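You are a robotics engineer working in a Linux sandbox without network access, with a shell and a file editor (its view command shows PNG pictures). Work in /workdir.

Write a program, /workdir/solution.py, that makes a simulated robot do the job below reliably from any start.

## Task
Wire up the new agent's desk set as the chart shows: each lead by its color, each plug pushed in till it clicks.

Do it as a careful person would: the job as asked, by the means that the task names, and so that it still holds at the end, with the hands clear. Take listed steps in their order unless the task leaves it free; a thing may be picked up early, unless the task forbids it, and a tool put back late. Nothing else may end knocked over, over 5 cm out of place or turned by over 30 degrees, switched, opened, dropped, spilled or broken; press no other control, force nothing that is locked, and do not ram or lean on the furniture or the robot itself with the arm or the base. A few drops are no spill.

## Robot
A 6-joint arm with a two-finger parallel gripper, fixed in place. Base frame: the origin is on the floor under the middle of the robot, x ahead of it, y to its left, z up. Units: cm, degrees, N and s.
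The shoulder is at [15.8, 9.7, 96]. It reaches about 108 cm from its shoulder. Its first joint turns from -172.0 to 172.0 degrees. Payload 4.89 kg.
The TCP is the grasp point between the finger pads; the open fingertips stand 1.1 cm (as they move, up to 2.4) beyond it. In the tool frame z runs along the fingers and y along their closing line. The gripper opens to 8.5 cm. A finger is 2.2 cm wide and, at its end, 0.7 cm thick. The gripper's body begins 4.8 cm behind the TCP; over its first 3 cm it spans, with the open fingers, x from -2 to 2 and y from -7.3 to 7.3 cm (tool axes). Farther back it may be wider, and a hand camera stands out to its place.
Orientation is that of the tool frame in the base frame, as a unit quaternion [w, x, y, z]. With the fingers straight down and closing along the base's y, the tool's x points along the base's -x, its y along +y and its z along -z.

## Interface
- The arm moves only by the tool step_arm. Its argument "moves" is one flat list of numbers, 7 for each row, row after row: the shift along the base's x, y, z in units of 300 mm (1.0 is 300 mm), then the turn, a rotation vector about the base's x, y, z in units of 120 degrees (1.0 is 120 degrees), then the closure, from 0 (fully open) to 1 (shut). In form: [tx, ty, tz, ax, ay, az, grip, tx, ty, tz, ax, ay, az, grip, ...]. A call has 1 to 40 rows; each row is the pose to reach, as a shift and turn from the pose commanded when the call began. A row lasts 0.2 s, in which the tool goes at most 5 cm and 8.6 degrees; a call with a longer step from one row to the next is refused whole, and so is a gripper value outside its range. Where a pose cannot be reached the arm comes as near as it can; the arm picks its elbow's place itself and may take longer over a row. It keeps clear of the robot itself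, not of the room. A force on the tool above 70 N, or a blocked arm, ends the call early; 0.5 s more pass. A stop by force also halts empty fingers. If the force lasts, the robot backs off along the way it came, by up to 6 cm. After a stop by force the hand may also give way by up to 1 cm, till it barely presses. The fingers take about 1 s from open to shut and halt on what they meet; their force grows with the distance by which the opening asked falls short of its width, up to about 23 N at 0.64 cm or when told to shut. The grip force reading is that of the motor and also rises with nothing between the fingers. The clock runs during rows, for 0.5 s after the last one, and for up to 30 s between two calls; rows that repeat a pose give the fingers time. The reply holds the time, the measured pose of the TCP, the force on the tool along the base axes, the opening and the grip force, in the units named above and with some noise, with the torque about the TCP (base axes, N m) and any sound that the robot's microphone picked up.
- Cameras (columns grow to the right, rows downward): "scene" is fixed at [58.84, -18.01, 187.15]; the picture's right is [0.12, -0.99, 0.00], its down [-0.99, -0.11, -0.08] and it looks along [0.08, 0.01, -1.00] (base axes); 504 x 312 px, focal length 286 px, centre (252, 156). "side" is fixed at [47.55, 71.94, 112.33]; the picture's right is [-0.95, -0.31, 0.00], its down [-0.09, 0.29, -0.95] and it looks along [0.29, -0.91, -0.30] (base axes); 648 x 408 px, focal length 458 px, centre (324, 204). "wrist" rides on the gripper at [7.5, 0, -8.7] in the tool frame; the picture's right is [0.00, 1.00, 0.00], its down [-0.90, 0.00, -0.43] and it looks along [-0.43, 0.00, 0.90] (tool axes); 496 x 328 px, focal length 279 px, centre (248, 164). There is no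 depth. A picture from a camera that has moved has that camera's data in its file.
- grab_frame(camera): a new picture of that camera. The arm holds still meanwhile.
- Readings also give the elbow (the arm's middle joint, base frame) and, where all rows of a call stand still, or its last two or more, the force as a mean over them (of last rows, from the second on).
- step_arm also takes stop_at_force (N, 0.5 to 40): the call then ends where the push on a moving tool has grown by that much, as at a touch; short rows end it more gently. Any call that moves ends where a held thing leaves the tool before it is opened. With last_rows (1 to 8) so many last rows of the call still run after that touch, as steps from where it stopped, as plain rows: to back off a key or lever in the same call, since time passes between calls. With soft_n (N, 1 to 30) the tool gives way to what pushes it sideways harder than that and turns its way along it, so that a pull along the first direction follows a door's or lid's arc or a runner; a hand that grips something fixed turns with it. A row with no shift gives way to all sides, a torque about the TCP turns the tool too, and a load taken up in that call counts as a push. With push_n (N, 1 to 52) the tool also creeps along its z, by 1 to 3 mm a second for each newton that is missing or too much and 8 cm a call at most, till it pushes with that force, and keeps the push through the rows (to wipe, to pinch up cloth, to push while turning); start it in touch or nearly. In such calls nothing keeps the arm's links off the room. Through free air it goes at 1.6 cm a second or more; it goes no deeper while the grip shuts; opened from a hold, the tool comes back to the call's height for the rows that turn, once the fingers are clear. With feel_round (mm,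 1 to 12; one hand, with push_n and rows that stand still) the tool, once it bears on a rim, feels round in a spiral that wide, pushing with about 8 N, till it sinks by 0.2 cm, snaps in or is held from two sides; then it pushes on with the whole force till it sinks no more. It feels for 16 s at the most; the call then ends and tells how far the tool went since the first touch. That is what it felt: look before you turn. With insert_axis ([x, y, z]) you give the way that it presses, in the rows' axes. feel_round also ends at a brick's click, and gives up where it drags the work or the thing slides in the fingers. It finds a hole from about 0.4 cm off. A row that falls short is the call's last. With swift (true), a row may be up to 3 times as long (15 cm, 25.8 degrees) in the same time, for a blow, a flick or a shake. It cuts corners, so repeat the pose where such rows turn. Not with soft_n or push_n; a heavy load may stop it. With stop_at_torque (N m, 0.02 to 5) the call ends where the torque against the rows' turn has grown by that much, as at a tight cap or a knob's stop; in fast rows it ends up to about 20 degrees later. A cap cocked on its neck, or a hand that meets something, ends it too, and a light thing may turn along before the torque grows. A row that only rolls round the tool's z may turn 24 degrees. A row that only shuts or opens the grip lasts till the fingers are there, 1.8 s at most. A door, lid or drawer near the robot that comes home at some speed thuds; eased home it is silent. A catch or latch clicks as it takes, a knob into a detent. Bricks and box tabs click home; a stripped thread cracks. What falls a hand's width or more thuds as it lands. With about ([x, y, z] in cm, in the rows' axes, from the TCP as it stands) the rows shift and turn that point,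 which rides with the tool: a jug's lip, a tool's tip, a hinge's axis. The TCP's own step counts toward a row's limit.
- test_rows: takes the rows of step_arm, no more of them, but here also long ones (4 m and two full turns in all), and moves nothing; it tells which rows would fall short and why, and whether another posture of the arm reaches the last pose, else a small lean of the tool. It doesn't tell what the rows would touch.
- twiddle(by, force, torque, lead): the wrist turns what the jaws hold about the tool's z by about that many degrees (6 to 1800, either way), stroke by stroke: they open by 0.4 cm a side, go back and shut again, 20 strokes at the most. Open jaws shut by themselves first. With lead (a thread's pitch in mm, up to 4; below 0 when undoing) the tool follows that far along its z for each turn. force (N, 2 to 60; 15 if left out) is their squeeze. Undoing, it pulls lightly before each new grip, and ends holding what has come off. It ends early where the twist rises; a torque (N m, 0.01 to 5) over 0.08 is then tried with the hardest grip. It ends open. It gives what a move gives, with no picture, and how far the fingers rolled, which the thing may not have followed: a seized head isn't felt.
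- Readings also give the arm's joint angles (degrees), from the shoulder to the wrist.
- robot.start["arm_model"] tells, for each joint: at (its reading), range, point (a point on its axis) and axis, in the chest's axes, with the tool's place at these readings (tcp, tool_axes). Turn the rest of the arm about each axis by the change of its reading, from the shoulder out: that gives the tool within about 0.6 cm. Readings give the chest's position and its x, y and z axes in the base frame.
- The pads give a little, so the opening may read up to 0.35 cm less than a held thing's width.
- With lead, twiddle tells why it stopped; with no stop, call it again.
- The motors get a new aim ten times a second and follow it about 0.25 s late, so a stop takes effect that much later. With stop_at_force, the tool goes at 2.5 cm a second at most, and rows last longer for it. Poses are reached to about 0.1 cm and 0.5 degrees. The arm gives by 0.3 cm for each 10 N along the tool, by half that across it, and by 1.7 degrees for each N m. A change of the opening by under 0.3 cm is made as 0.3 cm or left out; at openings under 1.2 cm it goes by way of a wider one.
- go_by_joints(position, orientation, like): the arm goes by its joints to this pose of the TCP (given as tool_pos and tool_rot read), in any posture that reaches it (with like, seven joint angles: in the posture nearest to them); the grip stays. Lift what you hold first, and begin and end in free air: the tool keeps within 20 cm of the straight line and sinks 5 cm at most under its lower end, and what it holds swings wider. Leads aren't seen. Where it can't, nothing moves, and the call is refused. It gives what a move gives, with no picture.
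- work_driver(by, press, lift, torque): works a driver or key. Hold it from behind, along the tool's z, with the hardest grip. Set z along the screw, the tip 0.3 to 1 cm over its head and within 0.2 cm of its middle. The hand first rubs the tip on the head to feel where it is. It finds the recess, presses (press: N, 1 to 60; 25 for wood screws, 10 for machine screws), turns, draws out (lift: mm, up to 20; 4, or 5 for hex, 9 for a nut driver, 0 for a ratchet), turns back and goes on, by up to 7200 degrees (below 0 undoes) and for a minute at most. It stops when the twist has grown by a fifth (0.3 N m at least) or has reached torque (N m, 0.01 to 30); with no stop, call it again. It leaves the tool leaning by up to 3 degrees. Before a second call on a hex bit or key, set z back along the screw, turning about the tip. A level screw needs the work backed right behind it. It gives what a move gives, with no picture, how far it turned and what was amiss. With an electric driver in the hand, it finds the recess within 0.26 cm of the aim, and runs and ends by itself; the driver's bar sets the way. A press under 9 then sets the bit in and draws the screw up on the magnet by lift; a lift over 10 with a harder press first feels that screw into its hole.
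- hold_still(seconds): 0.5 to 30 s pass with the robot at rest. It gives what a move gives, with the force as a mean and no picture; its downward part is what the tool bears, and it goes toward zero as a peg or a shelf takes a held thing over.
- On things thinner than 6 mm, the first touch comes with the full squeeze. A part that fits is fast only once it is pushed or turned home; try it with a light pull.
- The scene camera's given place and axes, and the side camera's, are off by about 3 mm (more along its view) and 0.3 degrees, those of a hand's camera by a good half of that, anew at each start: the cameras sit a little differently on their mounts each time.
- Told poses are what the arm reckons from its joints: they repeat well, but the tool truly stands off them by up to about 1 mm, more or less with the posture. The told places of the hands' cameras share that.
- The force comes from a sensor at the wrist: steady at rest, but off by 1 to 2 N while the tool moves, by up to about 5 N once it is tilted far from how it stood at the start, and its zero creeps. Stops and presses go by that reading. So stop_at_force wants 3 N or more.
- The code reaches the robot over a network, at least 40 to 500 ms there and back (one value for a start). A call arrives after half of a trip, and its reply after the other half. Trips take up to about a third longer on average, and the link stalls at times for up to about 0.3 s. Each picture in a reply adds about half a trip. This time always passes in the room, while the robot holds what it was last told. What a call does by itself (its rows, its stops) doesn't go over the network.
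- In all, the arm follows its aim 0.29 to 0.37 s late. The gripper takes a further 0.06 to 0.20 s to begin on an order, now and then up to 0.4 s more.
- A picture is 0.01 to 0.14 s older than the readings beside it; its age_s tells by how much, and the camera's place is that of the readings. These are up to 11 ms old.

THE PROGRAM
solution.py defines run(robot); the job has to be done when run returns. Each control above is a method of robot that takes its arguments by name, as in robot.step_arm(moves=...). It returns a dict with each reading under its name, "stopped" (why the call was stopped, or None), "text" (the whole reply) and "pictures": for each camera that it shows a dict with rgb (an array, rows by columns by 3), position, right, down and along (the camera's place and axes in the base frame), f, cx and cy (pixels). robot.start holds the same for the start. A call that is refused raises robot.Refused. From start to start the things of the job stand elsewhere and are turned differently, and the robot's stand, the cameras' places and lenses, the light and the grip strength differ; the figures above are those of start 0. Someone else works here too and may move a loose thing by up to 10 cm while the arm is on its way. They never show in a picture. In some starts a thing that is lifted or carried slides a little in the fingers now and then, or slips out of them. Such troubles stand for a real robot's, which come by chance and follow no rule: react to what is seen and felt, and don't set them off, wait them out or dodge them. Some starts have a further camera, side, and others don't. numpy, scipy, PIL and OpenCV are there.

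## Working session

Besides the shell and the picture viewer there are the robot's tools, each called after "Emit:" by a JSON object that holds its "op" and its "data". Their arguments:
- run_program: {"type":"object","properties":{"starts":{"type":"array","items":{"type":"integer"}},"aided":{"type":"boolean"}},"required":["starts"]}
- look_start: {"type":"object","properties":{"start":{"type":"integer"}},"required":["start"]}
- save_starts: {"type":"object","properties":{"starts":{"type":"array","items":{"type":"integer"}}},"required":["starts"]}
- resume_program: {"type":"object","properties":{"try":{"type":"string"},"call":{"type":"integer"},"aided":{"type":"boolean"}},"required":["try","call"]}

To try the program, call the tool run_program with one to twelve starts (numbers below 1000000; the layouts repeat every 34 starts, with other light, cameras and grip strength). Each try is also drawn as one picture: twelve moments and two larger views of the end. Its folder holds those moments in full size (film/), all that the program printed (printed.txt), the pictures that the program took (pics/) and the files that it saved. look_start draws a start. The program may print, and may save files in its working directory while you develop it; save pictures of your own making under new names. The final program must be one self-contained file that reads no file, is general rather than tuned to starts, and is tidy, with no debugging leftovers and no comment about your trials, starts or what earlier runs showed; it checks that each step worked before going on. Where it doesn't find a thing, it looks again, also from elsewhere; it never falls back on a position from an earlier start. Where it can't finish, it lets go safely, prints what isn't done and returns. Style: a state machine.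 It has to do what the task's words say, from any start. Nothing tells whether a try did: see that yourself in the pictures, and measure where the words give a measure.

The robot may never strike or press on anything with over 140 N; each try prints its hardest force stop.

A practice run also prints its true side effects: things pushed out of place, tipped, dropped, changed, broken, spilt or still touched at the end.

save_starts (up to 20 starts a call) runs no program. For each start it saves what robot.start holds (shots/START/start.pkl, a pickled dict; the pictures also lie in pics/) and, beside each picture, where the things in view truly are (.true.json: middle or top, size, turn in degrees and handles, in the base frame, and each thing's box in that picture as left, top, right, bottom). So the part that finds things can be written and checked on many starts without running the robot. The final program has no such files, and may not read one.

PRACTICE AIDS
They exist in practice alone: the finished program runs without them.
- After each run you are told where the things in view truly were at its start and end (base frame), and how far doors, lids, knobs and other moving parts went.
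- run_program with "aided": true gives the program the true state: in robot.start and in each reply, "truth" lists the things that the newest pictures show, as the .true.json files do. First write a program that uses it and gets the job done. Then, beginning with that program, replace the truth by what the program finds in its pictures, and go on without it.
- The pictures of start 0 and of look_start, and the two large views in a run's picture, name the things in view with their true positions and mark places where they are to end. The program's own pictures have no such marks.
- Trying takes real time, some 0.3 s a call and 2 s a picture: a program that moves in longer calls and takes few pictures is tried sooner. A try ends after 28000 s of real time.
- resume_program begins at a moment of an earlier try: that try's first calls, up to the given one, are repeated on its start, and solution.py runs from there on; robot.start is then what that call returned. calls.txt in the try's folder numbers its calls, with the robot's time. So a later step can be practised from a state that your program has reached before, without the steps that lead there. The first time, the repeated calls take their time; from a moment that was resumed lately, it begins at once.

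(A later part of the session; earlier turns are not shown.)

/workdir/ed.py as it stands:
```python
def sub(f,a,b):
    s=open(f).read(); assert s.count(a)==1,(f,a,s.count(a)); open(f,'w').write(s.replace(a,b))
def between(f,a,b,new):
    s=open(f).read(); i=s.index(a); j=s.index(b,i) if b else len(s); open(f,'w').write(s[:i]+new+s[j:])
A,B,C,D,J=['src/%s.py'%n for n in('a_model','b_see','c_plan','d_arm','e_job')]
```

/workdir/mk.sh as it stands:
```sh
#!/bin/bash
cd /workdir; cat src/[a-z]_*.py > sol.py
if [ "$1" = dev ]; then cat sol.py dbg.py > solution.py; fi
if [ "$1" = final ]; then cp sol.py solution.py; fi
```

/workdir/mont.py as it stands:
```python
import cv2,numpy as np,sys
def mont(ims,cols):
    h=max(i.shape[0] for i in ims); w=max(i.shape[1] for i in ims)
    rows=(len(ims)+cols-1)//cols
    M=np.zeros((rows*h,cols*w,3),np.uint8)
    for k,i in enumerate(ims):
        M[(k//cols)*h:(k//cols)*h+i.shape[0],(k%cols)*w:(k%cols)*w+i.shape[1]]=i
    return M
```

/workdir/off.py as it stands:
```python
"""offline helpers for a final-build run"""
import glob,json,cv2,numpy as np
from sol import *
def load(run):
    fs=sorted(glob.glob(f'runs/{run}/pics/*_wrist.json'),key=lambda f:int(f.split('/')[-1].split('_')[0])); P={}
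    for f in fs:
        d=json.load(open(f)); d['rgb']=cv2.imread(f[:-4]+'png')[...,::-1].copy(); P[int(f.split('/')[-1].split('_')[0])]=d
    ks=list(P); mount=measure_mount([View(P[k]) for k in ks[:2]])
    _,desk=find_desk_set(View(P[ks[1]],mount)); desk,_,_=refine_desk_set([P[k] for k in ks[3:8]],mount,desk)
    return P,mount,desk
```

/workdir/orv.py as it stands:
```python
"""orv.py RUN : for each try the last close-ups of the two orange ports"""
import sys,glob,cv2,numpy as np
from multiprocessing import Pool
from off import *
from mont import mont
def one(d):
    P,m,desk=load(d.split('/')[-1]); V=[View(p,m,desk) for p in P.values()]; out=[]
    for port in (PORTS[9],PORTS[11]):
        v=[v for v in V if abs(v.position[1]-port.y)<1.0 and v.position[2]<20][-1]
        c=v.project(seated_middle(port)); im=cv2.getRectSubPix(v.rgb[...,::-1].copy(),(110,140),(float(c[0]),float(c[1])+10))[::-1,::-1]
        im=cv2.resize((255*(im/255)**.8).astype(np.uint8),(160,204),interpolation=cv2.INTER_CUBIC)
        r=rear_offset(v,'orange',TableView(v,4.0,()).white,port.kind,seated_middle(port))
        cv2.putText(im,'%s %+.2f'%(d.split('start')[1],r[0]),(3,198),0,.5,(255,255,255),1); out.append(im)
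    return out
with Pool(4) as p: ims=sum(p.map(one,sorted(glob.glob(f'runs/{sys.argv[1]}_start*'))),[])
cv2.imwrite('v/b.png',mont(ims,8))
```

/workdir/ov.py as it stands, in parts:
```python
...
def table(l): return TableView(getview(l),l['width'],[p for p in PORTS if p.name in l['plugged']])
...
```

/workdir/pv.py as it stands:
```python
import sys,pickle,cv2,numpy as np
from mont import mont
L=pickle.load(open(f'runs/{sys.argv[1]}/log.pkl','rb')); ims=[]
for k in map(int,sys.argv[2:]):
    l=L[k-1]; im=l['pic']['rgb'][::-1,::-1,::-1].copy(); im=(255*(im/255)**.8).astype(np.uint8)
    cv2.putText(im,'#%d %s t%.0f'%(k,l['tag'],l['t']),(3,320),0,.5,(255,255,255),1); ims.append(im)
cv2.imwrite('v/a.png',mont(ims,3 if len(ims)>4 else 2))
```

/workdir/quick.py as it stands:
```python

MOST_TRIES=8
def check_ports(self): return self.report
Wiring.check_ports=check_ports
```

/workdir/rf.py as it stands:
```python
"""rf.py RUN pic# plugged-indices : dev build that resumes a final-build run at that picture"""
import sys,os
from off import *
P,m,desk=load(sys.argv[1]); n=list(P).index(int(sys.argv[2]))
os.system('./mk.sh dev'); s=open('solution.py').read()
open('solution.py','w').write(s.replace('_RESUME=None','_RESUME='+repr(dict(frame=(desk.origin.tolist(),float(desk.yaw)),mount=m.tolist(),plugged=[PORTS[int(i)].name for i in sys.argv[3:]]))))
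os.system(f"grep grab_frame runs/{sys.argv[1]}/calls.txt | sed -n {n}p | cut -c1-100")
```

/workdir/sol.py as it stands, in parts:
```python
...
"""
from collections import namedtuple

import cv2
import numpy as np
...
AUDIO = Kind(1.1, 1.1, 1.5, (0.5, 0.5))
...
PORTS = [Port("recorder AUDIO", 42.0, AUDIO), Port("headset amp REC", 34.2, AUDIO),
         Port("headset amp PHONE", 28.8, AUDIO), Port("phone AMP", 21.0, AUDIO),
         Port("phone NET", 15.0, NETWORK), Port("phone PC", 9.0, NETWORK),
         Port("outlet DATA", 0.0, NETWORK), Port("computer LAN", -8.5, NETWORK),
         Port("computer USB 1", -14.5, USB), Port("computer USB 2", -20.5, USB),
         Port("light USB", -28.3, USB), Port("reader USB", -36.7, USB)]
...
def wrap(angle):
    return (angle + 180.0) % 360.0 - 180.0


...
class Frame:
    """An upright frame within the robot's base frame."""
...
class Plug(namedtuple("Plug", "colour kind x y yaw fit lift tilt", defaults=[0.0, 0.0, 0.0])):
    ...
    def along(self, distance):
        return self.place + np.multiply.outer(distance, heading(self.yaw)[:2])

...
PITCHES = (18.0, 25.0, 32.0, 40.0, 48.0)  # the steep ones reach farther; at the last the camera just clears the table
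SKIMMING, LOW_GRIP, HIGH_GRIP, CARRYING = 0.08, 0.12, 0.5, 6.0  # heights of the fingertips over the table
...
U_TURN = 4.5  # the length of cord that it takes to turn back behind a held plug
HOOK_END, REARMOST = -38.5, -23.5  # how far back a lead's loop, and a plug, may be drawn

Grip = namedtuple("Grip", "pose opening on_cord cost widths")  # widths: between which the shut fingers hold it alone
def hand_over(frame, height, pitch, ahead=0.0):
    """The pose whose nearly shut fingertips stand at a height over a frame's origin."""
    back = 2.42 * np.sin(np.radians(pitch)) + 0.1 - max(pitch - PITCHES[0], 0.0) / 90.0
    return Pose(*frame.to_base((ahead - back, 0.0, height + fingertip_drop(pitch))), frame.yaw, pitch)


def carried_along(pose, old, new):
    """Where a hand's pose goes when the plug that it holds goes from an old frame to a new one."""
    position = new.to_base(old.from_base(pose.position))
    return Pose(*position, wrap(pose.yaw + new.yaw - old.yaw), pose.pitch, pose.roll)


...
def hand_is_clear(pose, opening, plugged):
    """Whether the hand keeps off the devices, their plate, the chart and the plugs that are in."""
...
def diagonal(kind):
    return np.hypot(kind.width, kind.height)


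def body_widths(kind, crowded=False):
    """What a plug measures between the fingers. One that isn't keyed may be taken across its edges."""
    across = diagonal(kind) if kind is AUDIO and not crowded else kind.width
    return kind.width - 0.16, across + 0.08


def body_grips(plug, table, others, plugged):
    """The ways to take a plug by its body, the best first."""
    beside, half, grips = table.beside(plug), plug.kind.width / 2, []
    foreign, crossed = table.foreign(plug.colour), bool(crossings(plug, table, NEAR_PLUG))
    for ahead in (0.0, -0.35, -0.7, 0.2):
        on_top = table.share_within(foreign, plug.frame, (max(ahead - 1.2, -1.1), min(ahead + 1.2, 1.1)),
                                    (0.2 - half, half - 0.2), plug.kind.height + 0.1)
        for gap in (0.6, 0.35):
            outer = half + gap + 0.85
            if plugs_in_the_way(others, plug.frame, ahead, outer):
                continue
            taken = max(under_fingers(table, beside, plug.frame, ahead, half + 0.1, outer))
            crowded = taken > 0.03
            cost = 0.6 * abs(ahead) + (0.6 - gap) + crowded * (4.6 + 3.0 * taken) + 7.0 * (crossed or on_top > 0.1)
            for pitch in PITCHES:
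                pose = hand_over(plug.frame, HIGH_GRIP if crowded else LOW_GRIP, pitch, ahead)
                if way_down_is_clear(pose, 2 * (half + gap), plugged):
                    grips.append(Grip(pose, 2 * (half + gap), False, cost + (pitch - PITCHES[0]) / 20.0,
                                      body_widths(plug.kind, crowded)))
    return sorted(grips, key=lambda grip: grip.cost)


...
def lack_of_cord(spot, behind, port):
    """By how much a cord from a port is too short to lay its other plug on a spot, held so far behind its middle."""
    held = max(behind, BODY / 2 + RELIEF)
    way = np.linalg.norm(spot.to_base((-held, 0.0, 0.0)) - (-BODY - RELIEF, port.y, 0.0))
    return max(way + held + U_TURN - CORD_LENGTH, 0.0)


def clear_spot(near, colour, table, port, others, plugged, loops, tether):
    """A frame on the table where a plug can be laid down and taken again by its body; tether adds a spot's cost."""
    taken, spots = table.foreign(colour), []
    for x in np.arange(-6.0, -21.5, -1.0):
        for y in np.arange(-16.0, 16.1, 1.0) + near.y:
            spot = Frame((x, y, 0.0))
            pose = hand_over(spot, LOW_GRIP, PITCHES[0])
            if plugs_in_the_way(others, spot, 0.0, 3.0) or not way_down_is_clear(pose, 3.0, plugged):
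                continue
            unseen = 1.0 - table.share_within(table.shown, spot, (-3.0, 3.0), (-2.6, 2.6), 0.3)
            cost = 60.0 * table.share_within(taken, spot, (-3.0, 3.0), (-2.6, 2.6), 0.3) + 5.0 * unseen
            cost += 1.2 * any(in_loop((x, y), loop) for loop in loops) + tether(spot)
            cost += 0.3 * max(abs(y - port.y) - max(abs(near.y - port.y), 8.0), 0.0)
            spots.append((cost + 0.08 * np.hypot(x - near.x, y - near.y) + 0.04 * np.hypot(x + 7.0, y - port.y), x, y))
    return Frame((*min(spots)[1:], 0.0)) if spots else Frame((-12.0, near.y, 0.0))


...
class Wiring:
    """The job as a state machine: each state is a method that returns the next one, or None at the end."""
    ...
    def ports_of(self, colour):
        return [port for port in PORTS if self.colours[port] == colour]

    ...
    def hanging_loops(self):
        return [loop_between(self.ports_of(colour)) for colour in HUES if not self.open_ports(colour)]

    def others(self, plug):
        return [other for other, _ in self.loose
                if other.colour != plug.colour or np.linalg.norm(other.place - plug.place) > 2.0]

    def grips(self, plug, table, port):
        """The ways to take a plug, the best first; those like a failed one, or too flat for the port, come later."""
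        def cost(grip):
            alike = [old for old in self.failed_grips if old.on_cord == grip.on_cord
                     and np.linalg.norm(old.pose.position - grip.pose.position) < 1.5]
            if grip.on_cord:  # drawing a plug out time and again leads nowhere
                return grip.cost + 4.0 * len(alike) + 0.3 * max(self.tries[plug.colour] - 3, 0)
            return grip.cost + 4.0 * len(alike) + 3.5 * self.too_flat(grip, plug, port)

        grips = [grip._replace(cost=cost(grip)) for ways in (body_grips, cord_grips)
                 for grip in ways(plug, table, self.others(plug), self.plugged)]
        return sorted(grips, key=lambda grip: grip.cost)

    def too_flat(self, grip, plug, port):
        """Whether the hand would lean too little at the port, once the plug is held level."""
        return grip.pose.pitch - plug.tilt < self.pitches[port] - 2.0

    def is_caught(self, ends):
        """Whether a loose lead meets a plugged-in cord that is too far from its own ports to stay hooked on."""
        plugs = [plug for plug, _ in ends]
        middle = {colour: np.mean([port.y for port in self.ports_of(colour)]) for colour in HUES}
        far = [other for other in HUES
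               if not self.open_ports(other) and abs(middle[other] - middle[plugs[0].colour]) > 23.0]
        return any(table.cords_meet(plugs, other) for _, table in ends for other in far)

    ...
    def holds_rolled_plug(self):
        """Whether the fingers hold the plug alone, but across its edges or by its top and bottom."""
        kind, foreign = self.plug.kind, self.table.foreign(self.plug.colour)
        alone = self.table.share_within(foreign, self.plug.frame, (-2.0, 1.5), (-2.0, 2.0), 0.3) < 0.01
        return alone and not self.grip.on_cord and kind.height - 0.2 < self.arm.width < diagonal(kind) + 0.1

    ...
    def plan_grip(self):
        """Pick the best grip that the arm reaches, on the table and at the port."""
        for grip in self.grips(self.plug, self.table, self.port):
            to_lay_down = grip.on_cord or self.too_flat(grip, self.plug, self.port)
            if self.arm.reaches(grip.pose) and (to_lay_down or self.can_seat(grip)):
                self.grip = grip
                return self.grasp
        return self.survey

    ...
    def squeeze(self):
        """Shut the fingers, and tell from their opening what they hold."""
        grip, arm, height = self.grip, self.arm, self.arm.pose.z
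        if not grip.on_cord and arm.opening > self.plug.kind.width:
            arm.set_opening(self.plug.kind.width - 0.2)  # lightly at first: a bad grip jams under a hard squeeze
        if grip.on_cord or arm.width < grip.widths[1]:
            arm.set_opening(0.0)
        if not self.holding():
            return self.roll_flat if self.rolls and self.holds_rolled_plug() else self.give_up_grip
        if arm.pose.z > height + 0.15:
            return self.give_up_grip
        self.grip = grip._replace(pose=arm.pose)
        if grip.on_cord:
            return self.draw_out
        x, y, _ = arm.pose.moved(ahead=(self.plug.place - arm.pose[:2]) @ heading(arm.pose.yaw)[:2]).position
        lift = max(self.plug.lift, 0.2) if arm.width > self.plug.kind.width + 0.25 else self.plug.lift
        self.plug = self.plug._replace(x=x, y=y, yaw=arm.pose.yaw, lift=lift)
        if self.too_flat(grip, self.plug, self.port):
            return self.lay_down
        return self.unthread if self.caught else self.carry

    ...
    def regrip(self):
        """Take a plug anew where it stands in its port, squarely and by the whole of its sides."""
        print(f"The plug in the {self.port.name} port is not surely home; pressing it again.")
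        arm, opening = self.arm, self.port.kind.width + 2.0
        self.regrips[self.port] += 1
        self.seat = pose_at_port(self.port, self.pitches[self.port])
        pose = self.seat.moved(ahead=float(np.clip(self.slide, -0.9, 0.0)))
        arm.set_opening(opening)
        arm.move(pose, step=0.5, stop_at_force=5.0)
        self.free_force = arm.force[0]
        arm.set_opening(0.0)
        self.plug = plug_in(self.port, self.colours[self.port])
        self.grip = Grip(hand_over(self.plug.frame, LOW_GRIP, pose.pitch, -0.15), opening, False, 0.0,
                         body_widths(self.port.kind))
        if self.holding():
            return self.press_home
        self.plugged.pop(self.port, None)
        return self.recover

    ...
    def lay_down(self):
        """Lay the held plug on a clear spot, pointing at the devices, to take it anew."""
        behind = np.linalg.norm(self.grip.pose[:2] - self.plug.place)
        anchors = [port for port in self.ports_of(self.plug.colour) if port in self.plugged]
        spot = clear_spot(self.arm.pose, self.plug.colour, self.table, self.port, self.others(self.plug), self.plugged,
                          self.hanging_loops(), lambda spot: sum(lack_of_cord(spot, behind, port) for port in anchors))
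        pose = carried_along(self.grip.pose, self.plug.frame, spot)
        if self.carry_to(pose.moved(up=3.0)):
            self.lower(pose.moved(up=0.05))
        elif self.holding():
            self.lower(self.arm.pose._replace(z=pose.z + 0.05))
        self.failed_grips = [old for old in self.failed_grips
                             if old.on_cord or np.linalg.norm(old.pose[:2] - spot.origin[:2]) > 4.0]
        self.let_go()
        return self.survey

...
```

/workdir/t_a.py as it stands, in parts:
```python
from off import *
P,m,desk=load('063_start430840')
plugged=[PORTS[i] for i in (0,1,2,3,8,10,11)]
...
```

View /workdir/v/a.png

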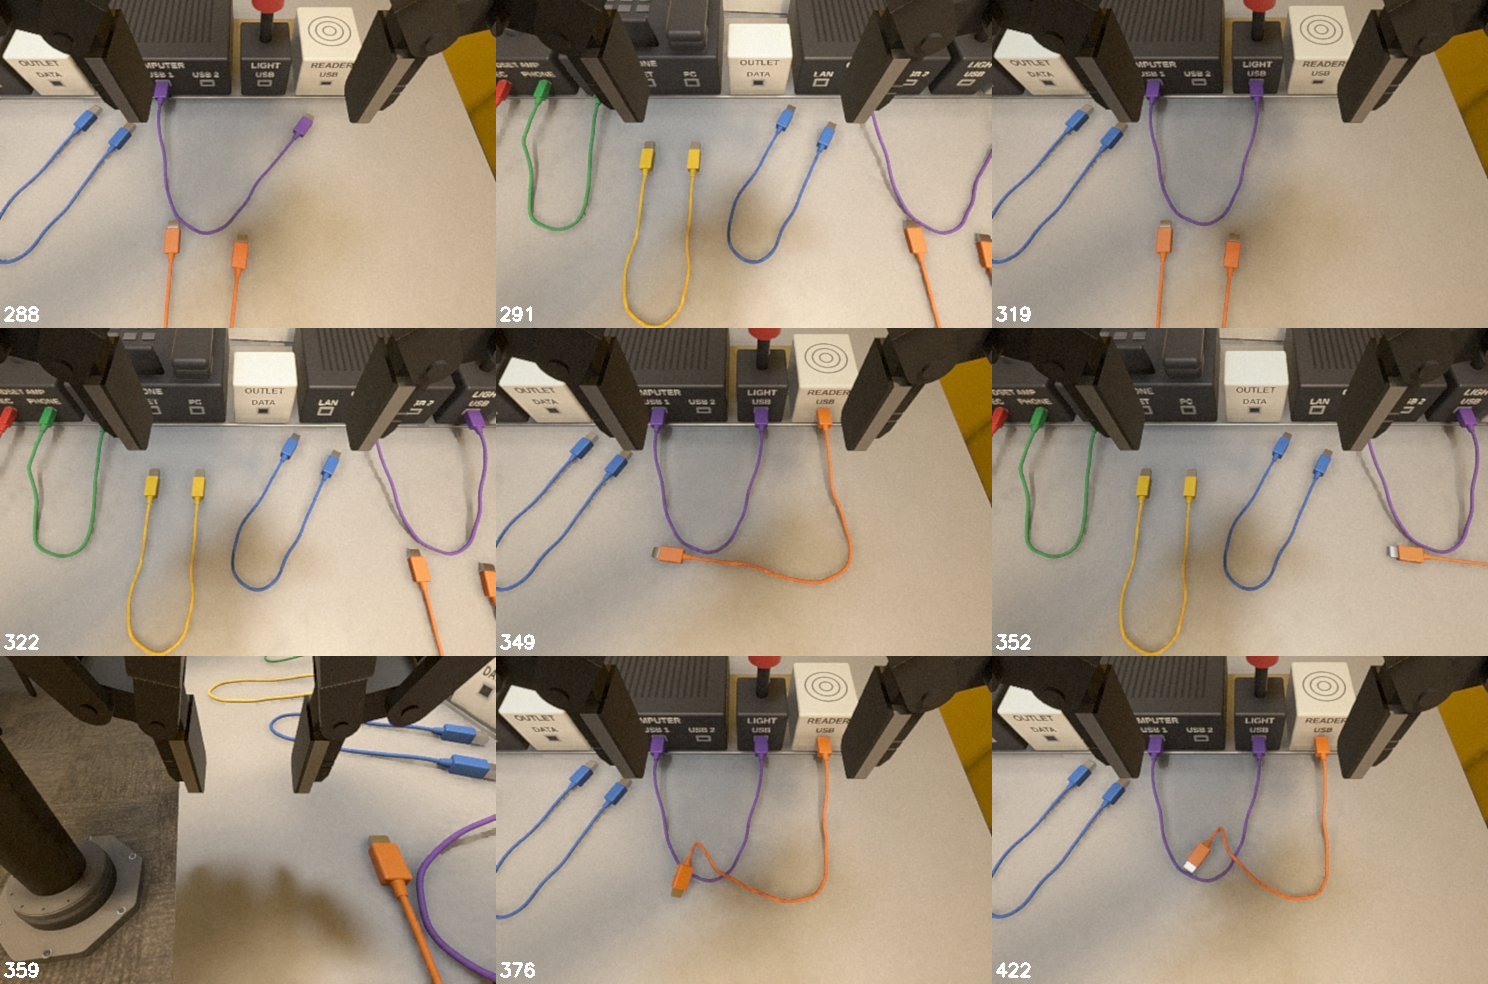

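```bash
cd /workdir && cat > e_tmp.py <<'E'
from ed import *
sub(C,'''HOOK_END, REARMOST''','''MOST_YAW = 108.0  # the wrist turns so far either way, anywhere on the table
HOOK_END, REARMOST''')
sub(C,'''    """The ways to take a plug by its body, the best first."""
    beside, half, grips = table.beside(plug), plug.kind.width / 2, []
''','''    """The ways to take a plug by its body, the best first; one that points at the robot, also back to front."""
    beside, half, grips = table.beside(plug), plug.kind.width / 2, []
    yaws = [plug.yaw] + [wrap(plug.yaw + 180.0)] * int(abs(plug.yaw) > MOST_YAW)
''')
sub(C,'''            for pitch in PITCHES:
                pose = hand_over(plug.frame, HIGH_GRIP if crowded else LOW_GRIP, pitch, ahead)
''','''            for yaw, pitch in product(yaws, PITCHES):
                pose = hand_over(Frame((*plug.along(ahead), 0.0), yaw), HIGH_GRIP if crowded else LOW_GRIP, pitch)
''')
sub(A,'''from collections import namedtuple
''','''from collections import namedtuple
from itertools import product
''')
sub(C,'''def clear_spot(near, colour, table, port, others, plugged, loops, tether):''','''def clear_spot(near, yaw, colour, table, port, others, plugged, loops, tether):''')
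sub(C,'''            spot = Frame((x, y, 0.0))
''','''            spot = Frame((x, y, 0.0), yaw)
''')
sub(C,'''    return Frame((*min(spots)[1:], 0.0)) if spots else Frame((-12.0, near.y, 0.0))''','''    return Frame((*min(spots)[1:], 0.0) if spots else (-12.0, near.y, 0.0), yaw)''')
between(J,'    def too_flat(','    def is_caught(','''    def awkward(self, grip, plug, port):
        """Whether a grip on a plug's body won't do at the port: back to front, or leaning too little to reach."""
        return abs(wrap(grip.pose.yaw - plug.yaw)) > 90.0 or grip.pose.pitch - plug.tilt < self.pitches[port] - 2.0

''')
sub(J,'those like a failed one, or too flat for the port, come later','those like a failed one, or awkward at the port, come later')
sub(J,'3.5 * self.too_flat(','3.5 * self.awkward(')
sub(J,'grip.on_cord or self.too_flat(','grip.on_cord or self.awkward(')
sub(J,'''        if self.too_flat(grip, self.plug, self.port):
            return self.lay_down
''','')
sub(J,'''            return self.draw_out
        x, y, _''','''            return self.draw_out
        if self.awkward(grip, self.plug, self.port):
            return self.lay_down
        x, y, _''')
between(J,'''        """Lay the held plug on a clear spot''','''        pose = carried_along(self.grip.pose, self.plug.frame, spot)''','''        """Lay the held plug on a clear spot, turned toward the devices as far as the wrist allows, to take it anew."""
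        behind, twist = np.linalg.norm(self.grip.pose[:2] - self.plug.place), self.grip.pose.yaw - self.plug.yaw
        anchors = [port for port in self.ports_of(self.plug.colour) if port in self.plugged]
        spot = clear_spot(self.arm.pose, np.clip(twist, -MOST_YAW, MOST_YAW) - twist, self.plug.colour, self.table,
                          self.port, self.others(self.plug), self.plugged, self.hanging_loops(),
                          lambda spot: sum(lack_of_cord(spot, behind, port) for port in anchors))
''')
E
python e_tmp.py; rm e_tmp.py; python rf.py 063_start430840 422 0 1 2 3 8 10 11; grep -n too_flat sol.py; awk 'length>120' sol.py; cat quick.py >> solution.py; python t_a.py | tail -4
```

```text
375 682.1 s grab_frame
433 [[-15.81, -20.66, 144.96, 0.75]]
    [(False, 0.0, 145, 18), (False, 0.0, -35, 18), (False, 0.1, 145, 18), (False, 0.1, -35, 18), (False, 0.2, 145, 18), (False, 0.2, -35, 18), (False, 0.3, 145, 25)] 64 [155, 155, 155, 155]
1582 [[-15.78, -20.71, 145.05, 0.74]]
    [(False, 0.0, 145, 18), (False, 0.0, -35, 18), (False, 0.1, 145, 18), (False, 0.1, -35, 18), (False, 0.2, 145, 18), (False, 0.2, -35, 18), (False, 0.3, 145, 25)] 64 [155, 155, 155, 155]
```

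Emit:
{"op": "resume_program", "data": {"try": "063_start430840", "call": 374}}

```text
start 430840: the program ran to its end; ended at 1979 s after 1285 calls; force stops 0; side effects: none; picture: runs/064_start430840/film.png
truly, at the start (base frame, cm): red lead middle [63.7, -6.8, 74.3]; red plug middle [73.5, -0.6, 74.5], turned -73.0 degrees; red plug middle [75.3, -6.3, 74.5], turned -73.0 degrees; green lead middle [60.0, 7.5, 74.3]; green plug middle [71.2, 10.5, 74.5], turned -90.0 degrees; green plug middle [71.1, 4.5, 74.5], turned -90.0 degrees; blue lead middle [66.0, -31.6, 74.3]; blue plug middle [77.3, -34.2, 74.6], turned -118.0 degrees; blue plug middle [74.5, -39.5, 74.6], turned -118.0 degrees; yellow lead middle [60.1, -19.0, 74.3]; yellow plug middle [71.3, -16.2, 74.6], turned -91.0 degrees; yellow plug middle [71.2, -22.2, 74.6], turned -91.0 degrees; purple lead middle [64.5, -62.4, 74.3]; purple plug middle [74.6, -58.9, 74.5], turned -89.0 degrees; purple plug middle [76.2, -64.7, 74.5], turned -93.0 degrees; orange lead middle [56.5, -51.4, 74.3]
truly, at the end (base frame, cm): red lead middle [69.3, 7.5, 75.8]; red plug middle [80.3, 11.5, 77.3], turned -90.0 degrees; red plug middle [80.4, 3.7, 77.3], turned -90.0 degrees; green lead middle [69.4, -5.9, 75.7]; green plug middle [80.3, -1.7, 77.3], turned -90.0 degrees; green plug middle [80.3, -9.5, 77.3], turned -90.0 degrees; blue lead middle [69.7, -22.9, 75.7]; blue plug middle [80.3, -15.5, 77.3], turned -90.0 degrees; blue plug middle [80.3, -30.5, 77.3], turned -90.0 degrees; yellow lead middle [69.9, -30.3, 75.8]; yellow plug middle [80.3, -21.5, 77.3], turned -90.0 degrees; yellow plug middle [80.3, -39.0, 77.3], turned -90.0 degrees; purple lead middle [69.6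, -51.9, 75.7]; purple plug middle [80.1, -45.0, 77.3], turned -90.0 degrees; purple plug middle [80.1, -58.8, 77.3], turned -90.0 degrees; orange lead middle [65.2, -62.1, 75.5]
                                                                                                                                                                                                                                                                                                                                                                                                                                                                                                                                                                                                                                                                                                                                                                                                                                                                                                                                                                                                                                                                                                                                                                                                                                                                                                                                                                                                                                                                                                                                                                                                                                                                                                                                                                                                                                                                                                                                                                                                                                                                                                                                                                                                                                                                                                             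                                                                                                                                                                 
SUMMARY t=1978 plugged 11 {'make_room': 1, 'inspect': 25, 'grasp': 25, 'carry': 4, 'find_hole': 4, 'lay_down': 1} []
```

```bash
cd /workdir && cp solution.py dev_064.py && cp final_062.py solution.py && grep -v "survey\|choose\|rear" runs/064_start430840/printed.txt | cut -c1-150 | head -34
```

```text
      TILT -6.0 lift 0.00 (-15.79 -20.72) ['ora(-15.8 -20.7 146 f0.73)', 'ora(-15.6 -20.8 146 f0.84)'] None
716 #6 inspect [0.1s] ora(-15.8 -20.7 146 f0.73) -> computer USB 2 grip (-16.49 -20.24 2.76 -34.44 18.00) cord=False open 2.9 cost 3.5
732 #6 grasp [0.0s] 
      fingers 1.5 at z 0.19 -> z 0.19 w 1.70 F (-0.36 0.50 0.73)
      fingers 0.0 at z 0.19 -> z 0.19 w 1.70 F (-0.35 0.47 0.72)
736 #6 squeeze [0.0s] tipz 0.19 w 1.70 lay_down
      call (-20.70 -17.38 3.00) F (-1.00 0.20 0.40) w 1.7 4.0 stopped in row 8: the force on the tool changed by as much as was aske 
753 #6 lay_down [0.6s] 
      TILT -6.2 lift 0.34 (-20.55 -18.72) ['ora(-20.5 -18.5 130 f0.79)', 'ora(-20.2 -18.6 131 f0.86)'] None
      TILT 1.9 lift 0.20 (-20.51 -18.61) ['ora(-20.5 -18.5 130 f0.79)', 'ora(-20.6 -18.4 130 f0.75)'] None
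779 #11 inspect [0.1s] ora(-20.5 -18.5 130 f0.79) -> computer USB 2 grip (-20.99 -17.82 2.76 -50.48 18.00) cord=False open 2.9 cost 3.5
801 #11 grasp [0.0s] 
      fingers 1.5 at z 0.11 -> z 0.12 w 1.81 F (-0.23 0.52 0.99)
803 #11 squeeze [0.0s] tipz 0.12 w 1.81 give_up_grip
The grip on the orange lead did not hold; trying anew.
807 #11 give_up_grip [0.0s] 
      TILT -2.2 lift 0.34 (-20.42 -18.67) ['ora(-20.3 -18.4 129 f0.80)', 'ora(-20.1 -18.6 129 f0.86)'] None
828 #15 inspect [0.2s] ora(-20.3 -18.4 129 f0.80) -> computer USB 2 grip (-20.85 -17.77 2.76 -51.40 18.00) cord=False open 2.9 cost 7.5
854 #15 grasp [0.0s] 
      fingers 1.5 at z 0.12 -> z 0.11 w 1.81 F (-0.28 1.15 0.84)
857 #15 squeeze [0.0s] tipz 0.12 w 1.81 give_up_grip
The grip on the orange lead did not hold; trying anew.
860 #15 give_up_grip [0.0s] 
      TILT -5.5 lift 0.13 (-20.19 -18.53) ['ora(-20.1 -18.4 127 f0.80)', 'ora(-20.0 -18.6 129 f0.86)'] None
      TILT 3.0 lift 0.41 (-20.28 -18.72) ['ora(-20.1 -18.4 127 f0.80)', 'ora(-20.4 -18.4 128 f0.74)'] None
885 #20 inspect [0.2s] ora(-20.3 -18.7 127 f0.80) -> computer USB 2 grip (-20.79 -18.05 2.76 -52.53 18.00) cord=False open 2.9 cost 18.5
913 #20 grasp [0.0s] 
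      fingers 1.5 at z 0.14 -> z 0.15 w 1.85 F (-0.41 0.86 1.64)
915 #20 squeeze [0.0s] tipz 0.12 w 1.85 give_up_grip
The grip on the orange lead did not hold; trying anew.
919 #20 give_up_grip [0.0s] 
      TILT -1.8 lift 0.26 (-20.28 -18.65) ['ora(-20.2 -18.5 128 f0.80)', 'ora(-20.0 -18.6 128 f0.86)'] None
940 #24 inspect [0.2s] ora(-20.2 -18.5 128 f0.80) -> computer USB 2 grip (-20.72 -17.80 2.76 -52.08 18.00) cord=False open 2.9 cost 15.5
969 #24 grasp [0.0s] 
```

```bash
cd /workdir && grep -E "inspect|squeeze|make_room" runs/064_start430840/printed.txt | cut -c1-140 | awk '/inspect/{printf "%s %s %s %s %s %s %s|", $2,$5,$6,$7,$(NF-6),$(NF-4),$NF} /squeeze/{print $(NF-1),$NF} /make_room/{print}' | tail -22; python pv.py 064_start430840 7 9 10 11 14 15
```

```text
#3 ora(-15.6 -20.9 146 f0.75) computer inspect|#6 ora(-15.8 -20.7 146 -34.44 cord=False 3.5|1.70 lay_down
#8 ora(-20.4 -18.9 132 f0.76) computer inspect|#11 ora(-20.5 -18.5 130 -50.48 cord=False 3.5|1.81 give_up_grip
#13 ora(-20.3 -18.8 132 f0.76) computer inspect|#15 ora(-20.3 -18.4 129 -51.40 cord=False 7.5|1.81 give_up_grip
#17 ora(-20.1 -18.8 130 f0.76) computer inspect|#20 ora(-20.3 -18.7 127 -52.53 cord=False 18.5|1.85 give_up_grip
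#22 ora(-20.1 -18.9 129 f0.76) computer inspect|#24 ora(-20.2 -18.5 128 -52.08 cord=False 15.5|1.81 give_up_grip
#26 ora(-19.9 -18.8 128 f0.76) computer inspect|#28 ora(-20.0 -18.4 128 -52.38 cord=False 19.5|1.81 give_up_grip
1037 #30 choose [0.5s] blu(-4.4 -3.7 -27 f0.87) -> phone NET then make_room
1058 #30 make_room [0.0s] yel(-10.5 8.3 -0 f0.87) yel(-10.5 14.3 1 f0.81) end (-38.08 11.34) survey
#32 blu(-4.4 -3.6 -27 -27 -> inspect|#34 blu(-4.3 -3.7 -28 -27.95 cord=False 0.0|1.48 carry
#37 ora(-19.8 -18.7 129 f0.78) computer inspect|#40 ora(-19.8 -18.3 127 -53.37 cord=False 23.5|1.81 give_up_grip
#42 blu(-7.1 -8.5 -50 -50 -> inspect|#44 blu(-7.1 -8.6 -51 -51.01 cord=False 0.0|1.52 carry
#47 ora(-19.7 -18.7 127 f0.78) computer inspect|#49 ora(-19.7 -18.2 126 125.96 cord=False 0.0|#51 ora(-19.7 -18.7 128 f0.78) computer inspect|#54 ora(-19.9 -18.6 125 125.40 cord=False 11.5|#56 ora(-19.7 -18.7 127 f0.77) computer inspect|#58 ora(-19.7 -18.3 126 126.14 cord=False 8.0|#60 ora(-19.7 -18.7 127 f0.77) computer inspect|#63 ora(-19.8 -18.3 126 126.15 cord=False 12.0|#65 ora(-19.7 -18.7 126 f0.78) computer inspect|#67 ora(-19.8 -18.3 126 125.84 cord=False 16.0|#69 ora(-19.7 -18.7 128 f0.77) computer inspect|#72 ora(-19.8 -18.3 125 125.42 cord=False 20.0|#74 yel(-22.0 9.5 5 5 -> inspect|#76 yel(-21.9 9.5 4 4.28 cord=False 0.0|1.48 carry
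#79 yel(-19.9 13.5 90 90 -> inspect|#82 yel(-19.9 13.5 90 89.57 cord=False 4.7|1.52 carry
#84 ora(-19.7 -18.5 127 f0.72) computer inspect|#86 ora(-19.7 -18.3 126 -53.78 cord=False 27.5|1.81 give_up_grip
#87 ora(-19.6 -18.4 128 f0.72) computer inspect|#89 ora(-19.6 -18.3 128 -52.04 cord=False 31.5|1.85 give_up_grip
#90 ora(-19.5 -18.4 129 f0.73) computer inspect|#92 ora(-19.5 -18.2 129 -50.74 cord=False 35.5|1.81 give_up_grip
#93 ora(-19.3 -18.4 131 f0.72) computer inspect|#96 ora(-19.4 -18.3 128 -52.03 cord=False 39.6|1.85 give_up_grip
#97 ora(-19.2 -18.4 129 f0.73) computer inspect|#100 ora(-19.3 -18.2 129 -51.28 cord=False 43.6|1.81 give_up_grip
#101 ora(-19.1 -18.4 130 f0.73) computer inspect|#104 ora(-19.3 -18.3 128 -51.70 cord=False 47.6|1.96 give_up_grip
#105 ora(-19.0 -18.3 128 f0.73) computer inspect|#108 ora(-19.1 -18.3 126 126.19 cord=False 28.8|#109 ora(-19.1 -18.4 127 f0.73) computer inspect|#112 ora(-19.1 -18.4 127 -53.12 cord=False 56.4|1.85 give_up_grip
t=1978 {'make_room': 1, 'inspect': 'carry': 'find_hole': []|SUMMARY t=1978 plugged 11 {'make_room': 1, 'inspect': 25, 'grasp': 25, 'carry': 4, 'find_hole': 4, 'lay_down': 1} []
```

View /workdir/v/a.png

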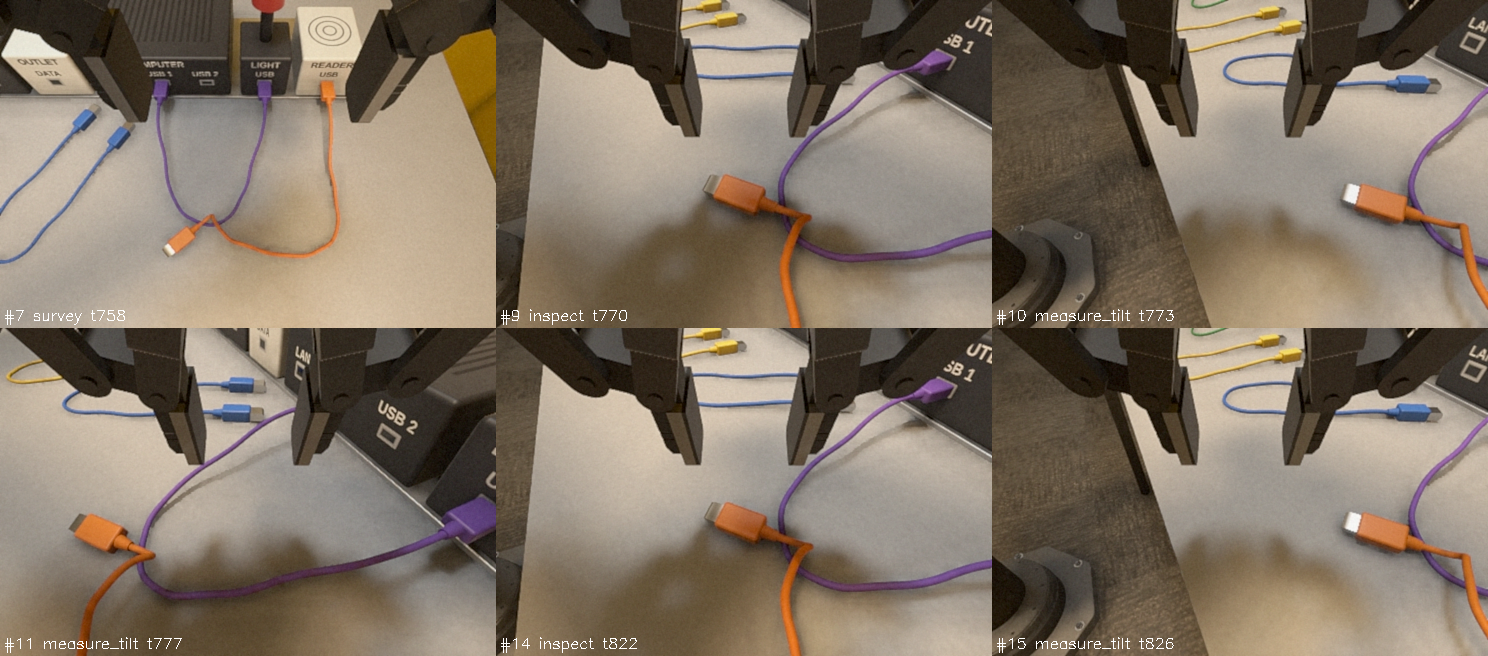

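```bash
cd /workdir && cat > e_tmp.py <<'E'
from ed import *
sub(C,'''MOST_YAW = 108.0  # the wrist turns so far either way, anywhere on the table
''','''SURE_YAW, MOST_YAW = 110.0, 165.0  # the wrist turns so far either way, and so far one way at least
''')
sub(C,'int(abs(plug.yaw) > MOST_YAW)','int(abs(plug.yaw) > SURE_YAW)')
between(C,'def body_widths(','def body_grips(','''def body_widths(kind, any_roll):
    """What a plug measures between the fingers: by its sides, or at any roll where that will do."""
    return (kind.height - 0.16, diagonal(kind) + 0.08) if any_roll else (kind.width - 0.16, kind.width + 0.08)


''')
sub(C,'''                    grips.append(Grip(pose, 2 * (half + gap), False, cost + (pitch - PITCHES[0]) / 20.0,
                                      body_widths(plug.kind, crowded)))''','''                    widths = body_widths(plug.kind, not crowded and (plug.kind is AUDIO or yaw != plug.yaw))
                    grips.append(Grip(pose, 2 * (half + gap), False, cost + (pitch - PITCHES[0]) / 20.0, widths))''')
sub(J,'body_widths(self.port.kind))','body_widths(self.port.kind, self.port.kind is AUDIO))')
sub(C,'''def clear_spot(near, yaw, colour, table, port, others, plugged, loops, tether):
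    """A frame on the table where a plug can be laid down and taken again by its body; tether adds a spot's cost."""''','''def clear_spot(near, yaw, colour, table, port, others, plugged, loops, bother):
    """A frame on the table where a plug can be laid down and taken again by its body; bother adds a spot's cost."""''')
sub(C,'+ tether(spot)','+ bother(spot)')
between(J,'''        """Lay the held plug on a clear spot''','''        pose = carried_along(self.grip.pose, self.plug.frame, spot)''','''        """Lay the held plug on a clear spot, turned toward the devices as far as the wrist allows, to take it anew."""
        behind, twist = np.linalg.norm(self.grip.pose[:2] - self.plug.place), self.grip.pose.yaw - self.plug.yaw
        anchors = [port for port in self.ports_of(self.plug.colour) if port in self.plugged]

        def bother(spot):
            clear = hand_is_clear(carried_along(self.grip.pose, self.plug.frame, spot), 3.0, self.plugged)
            return 50.0 * (not clear) + sum(lack_of_cord(spot, behind, port) for port in anchors)

        spot = clear_spot(self.arm.pose, np.clip(twist, -MOST_YAW, MOST_YAW) - twist, self.plug.colour, self.table,
                          self.port, self.others(self.plug), self.plugged, self.hanging_loops(), bother)
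''')
sub(J,'(-2.0, 1.5), (-2.0, 2.0), 0.3) < 0.01','(-1.4, 1.3), (-1.8, 1.8), 0.3) < 0.01')
E
python e_tmp.py; rm e_tmp.py; python rf.py 063_start430840 422 0 1 2 3 8 10 11; awk 'length>120' sol.py
cat > quick.py <<'E'

def check_ports(self): return self.report
Wiring.check_ports=check_ports
_sv=Wiring.survey
def survey(self):
    if PORTS[9] in self.plugged or self.tries['orange']>=4: return self.report
    self.tries['blue']=self.tries['yellow']=99
    return _sv(self)
Wiring.survey=survey
E
cat quick.py >> solution.py; grep -n "def carry_to" -A 12 sol.py | tail -9
```

```text
375 682.1 s grab_frame
1136-        backed = here.moved(ahead=-float(np.clip(self.plug.x - REARMOST, 0.0, 2.0)), up=0.7)
1137-        path = [backed] if here.z < height - 4.0 and hand_is_clear(backed, 2.0, self.plugged) else [here]
1138-        here, back = path[0], -7.0 - 4.0 * min(abs(here.yaw) / 60.0, 1.0)
1139-        path += [here._replace(x=min(here.x, max(here.x - 1.0, back)), z=max(here.z, height - 2.0)),
1140-                 here._replace(x=min(here.x, back), z=height), goal._replace(x=min(goal.x, -7.0), z=height)]
1141-        self.checked.clear()
1142-        return self.arm.move(*path, goal, stop_at_force=7.0) and self.holding()
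1143-
1144-    def clicked(self):
```

Emit:
{"op": "resume_program", "data": {"try": "063_start430840", "call": 374}}

```text
start 430840: the program ran to its end; ended at 810 s after 87 calls; force stops 0; side effects: none; picture: runs/065_start430840/film.png
truly, at the start (base frame, cm): red lead middle [63.7, -6.8, 74.3]; red plug middle [73.5, -0.6, 74.5], turned -73.0 degrees; red plug middle [75.3, -6.3, 74.5], turned -73.0 degrees; green lead middle [60.0, 7.5, 74.3]; green plug middle [71.2, 10.5, 74.5], turned -90.0 degrees; green plug middle [71.1, 4.5, 74.5], turned -90.0 degrees; blue lead middle [66.0, -31.6, 74.3]; blue plug middle [77.3, -34.2, 74.6], turned -118.0 degrees; blue plug middle [74.5, -39.5, 74.6], turned -118.0 degrees; yellow lead middle [60.1, -19.0, 74.3]; yellow plug middle [71.3, -16.2, 74.6], turned -91.0 degrees; yellow plug middle [71.2, -22.2, 74.6], turned -91.0 degrees; purple lead middle [64.5, -62.4, 74.3]; purple plug middle [74.6, -58.9, 74.5], turned -89.0 degrees; purple plug middle [76.2, -64.7, 74.5], turned -93.0 degrees; orange lead middle [56.5, -51.4, 74.3]
truly, at the end (base frame, cm): red lead middle [69.3, 7.5, 75.8]; red plug middle [80.3, 11.5, 77.3], turned -90.0 degrees; red plug middle [80.4, 3.7, 77.3], turned -90.0 degrees; green lead middle [69.4, -5.9, 75.7]; green plug middle [80.3, -1.7, 77.3], turned -90.0 degrees; green plug middle [80.3, -9.5, 77.3], turned -90.0 degrees; blue lead middle [66.0, -31.6, 74.3]; blue plug middle [77.3, -34.2, 74.6], turned -118.0 degrees; blue plug middle [74.5, -39.5, 74.6], turned -118.0 degrees; yellow lead middle [60.1, -19.1, 74.3]; yellow plug middle [71.3, -16.2, 74.6], turned -90.0 degrees; yellow plug middle [71.2, -22.2, 74.6], turned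 -91.0 degrees; purple lead middle [69.6, -51.8, 75.7]; purple plug middle [80.1, -45.0, 77.3], turned -90.0 degrees; purple plug middle [80.1, -58.8, 77.3], turned -90.0 degrees; orange lead middle [71.9, -56.3, 76.4]
 
                                                                                                                                                                                                                                                                                                                                                                                                                                                                                                                                                                                                                                                                                                                                                                                                                                                                                                                                                                                                                                                                                                                                                                                                                                                                                                                                                                                                                                                                                                                                                                                                                                                                                                                                                                                                                                                                                                                                                                                                                                                                                                                                                                                                                                                                   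                                                                                                                                                                                                                             
SUMMARY t=810 plugged 8 {'inspect': 2, 'grasp': 2, 'carry': 1, 'find_hole': 1, 'lay_down': 1} []
```

```bash
cd /workdir && grep -v "choose" runs/065_start430840/printed.txt | cut -c1-140 | head -24; python pv.py 065_start430840 6 7 10 11 2>&1 | tail -1
```

```text
698 #3 survey [1.8s] ora(-15.6 -20.9 146 f0.75) yel(-10.5 8.3 -0 f0.86) yel(-10.4 14.4 2 f0.81) blu(-4.4 -3.6 -27 f0.87) blu(-7.3 -8.9 -28 f
      TILT -16.5 lift -0.19 (-15.73 -20.55) ['ora(-15.8 -20.7 144 f0.73)', 'ora(-15.6 -20.8 146 f0.84)'] None
716 #6 inspect [0.1s] ora(-15.8 -20.7 144 f0.73) -> computer USB 2 grip (-16.45 -20.19 2.76 -36.12 18.00) cord=False open 2.9 cost 3.5
728 #6 grasp [0.0s] 
      fingers 1.5 at z 0.16 -> z 0.08 w 1.70 F (-0.43 0.38 0.60)
      fingers 0.0 at z 0.08 -> z 0.10 w 1.70 F (-0.34 0.68 0.19)
733 #6 squeeze [0.0s] tipz 0.10 w 1.70 lay_down
752 #6 lay_down [0.8s] 
764 #8 survey [1.1s] ora(-13.2 -21.6 90 f0.74) yel(-10.5 8.3 -0 f0.86) yel(-10.5 14.3 1 f0.80) blu(-4.4 -3.7 -28 f0.87) blu(-7.3 -8.9 -28 f0
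776 #10 inspect [0.1s] ora(-13.4 -21.5 93 f0.71) -> computer USB 2 grip (-13.34 -22.37 2.76 92.71 18.00) cord=False open 2.9 cost 0.0
783 #10 grasp [0.0s] 
      fingers 1.5 at z 0.13 -> z 0.15 w 1.70 F (-0.73 0.97 0.18)
      fingers 0.0 at z 0.15 -> z 0.14 w 1.70 F (-0.91 1.34 2.08)
788 #10 squeeze [0.0s] tipz 0.14 w 1.70 carry
      rear y=-20.5 0.08 0.00 fit 0.90
797 #11 carry [0.3s] seat (-2.36 -20.50 5.63 0.00 18.33) w 1.70
      call (-3.72 -20.52 5.62) F (-0.70 0.40 0.70) w 1.7 8.0  
      call (-2.78 -20.54 5.58) F (-8.98 1.07 0.56) w 1.7 13.0  
802 #11 find_hole [0.0s] 
      call (-2.24 -20.53 5.61) F (-13.05 1.38 1.57) w 1.7 10.719972290540504  snap
      call (-2.25 -20.53 5.60) F (-8.30 0.80 0.50) w 1.7 None  
806 #11 press_home [0.0s] 
810 #11 release [0.0s] 
810 #11 survey [0.0s] yel(-10.5 8.3 -0 f0.86) yel(-10.5 14.3 1 f0.80) blu(-4.4 -3.7 -28 f0.87) blu(-7.3 -8.9 -28 f0.86)
```

View /workdir/v/a.png

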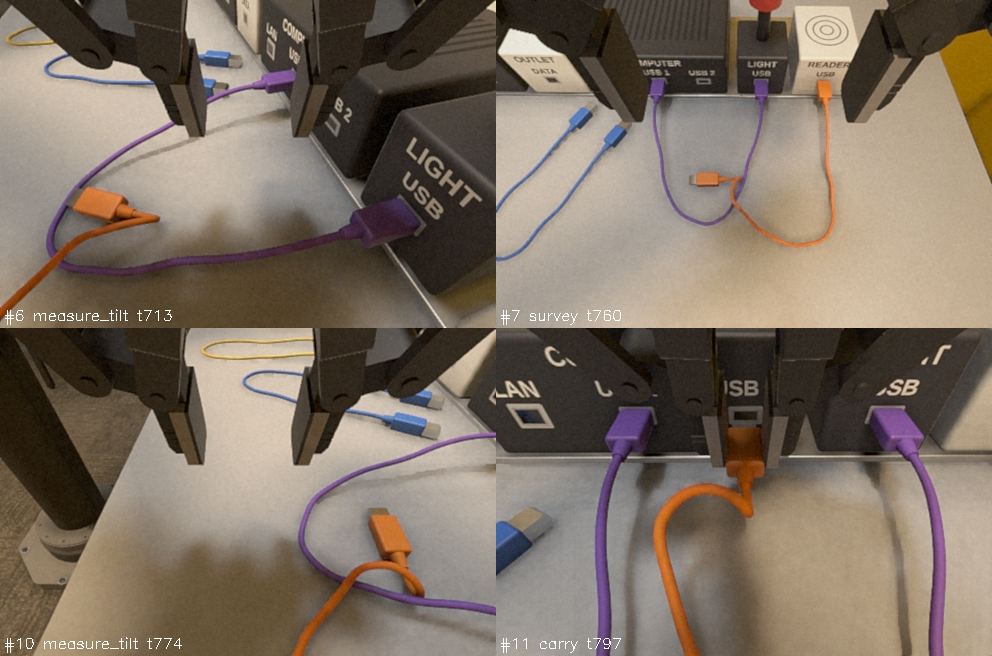

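```bash
cd /workdir && ./mk.sh final && cp -r src src_066 && cp solution.py final_066.py && awk 'length>120' solution.py | wc -l; grep -nE '_LOG|pickle|open\(|truth' solution.py; wc -l solution.py; python -c "import ast;ast.parse(open('solution.py').read());print('ok')"; python -m pyflakes solution.py 2>&1 | head; python orv.py 063
```

```text
0
1613 solution.py
ok
python3.13: No module named pyflakes
```

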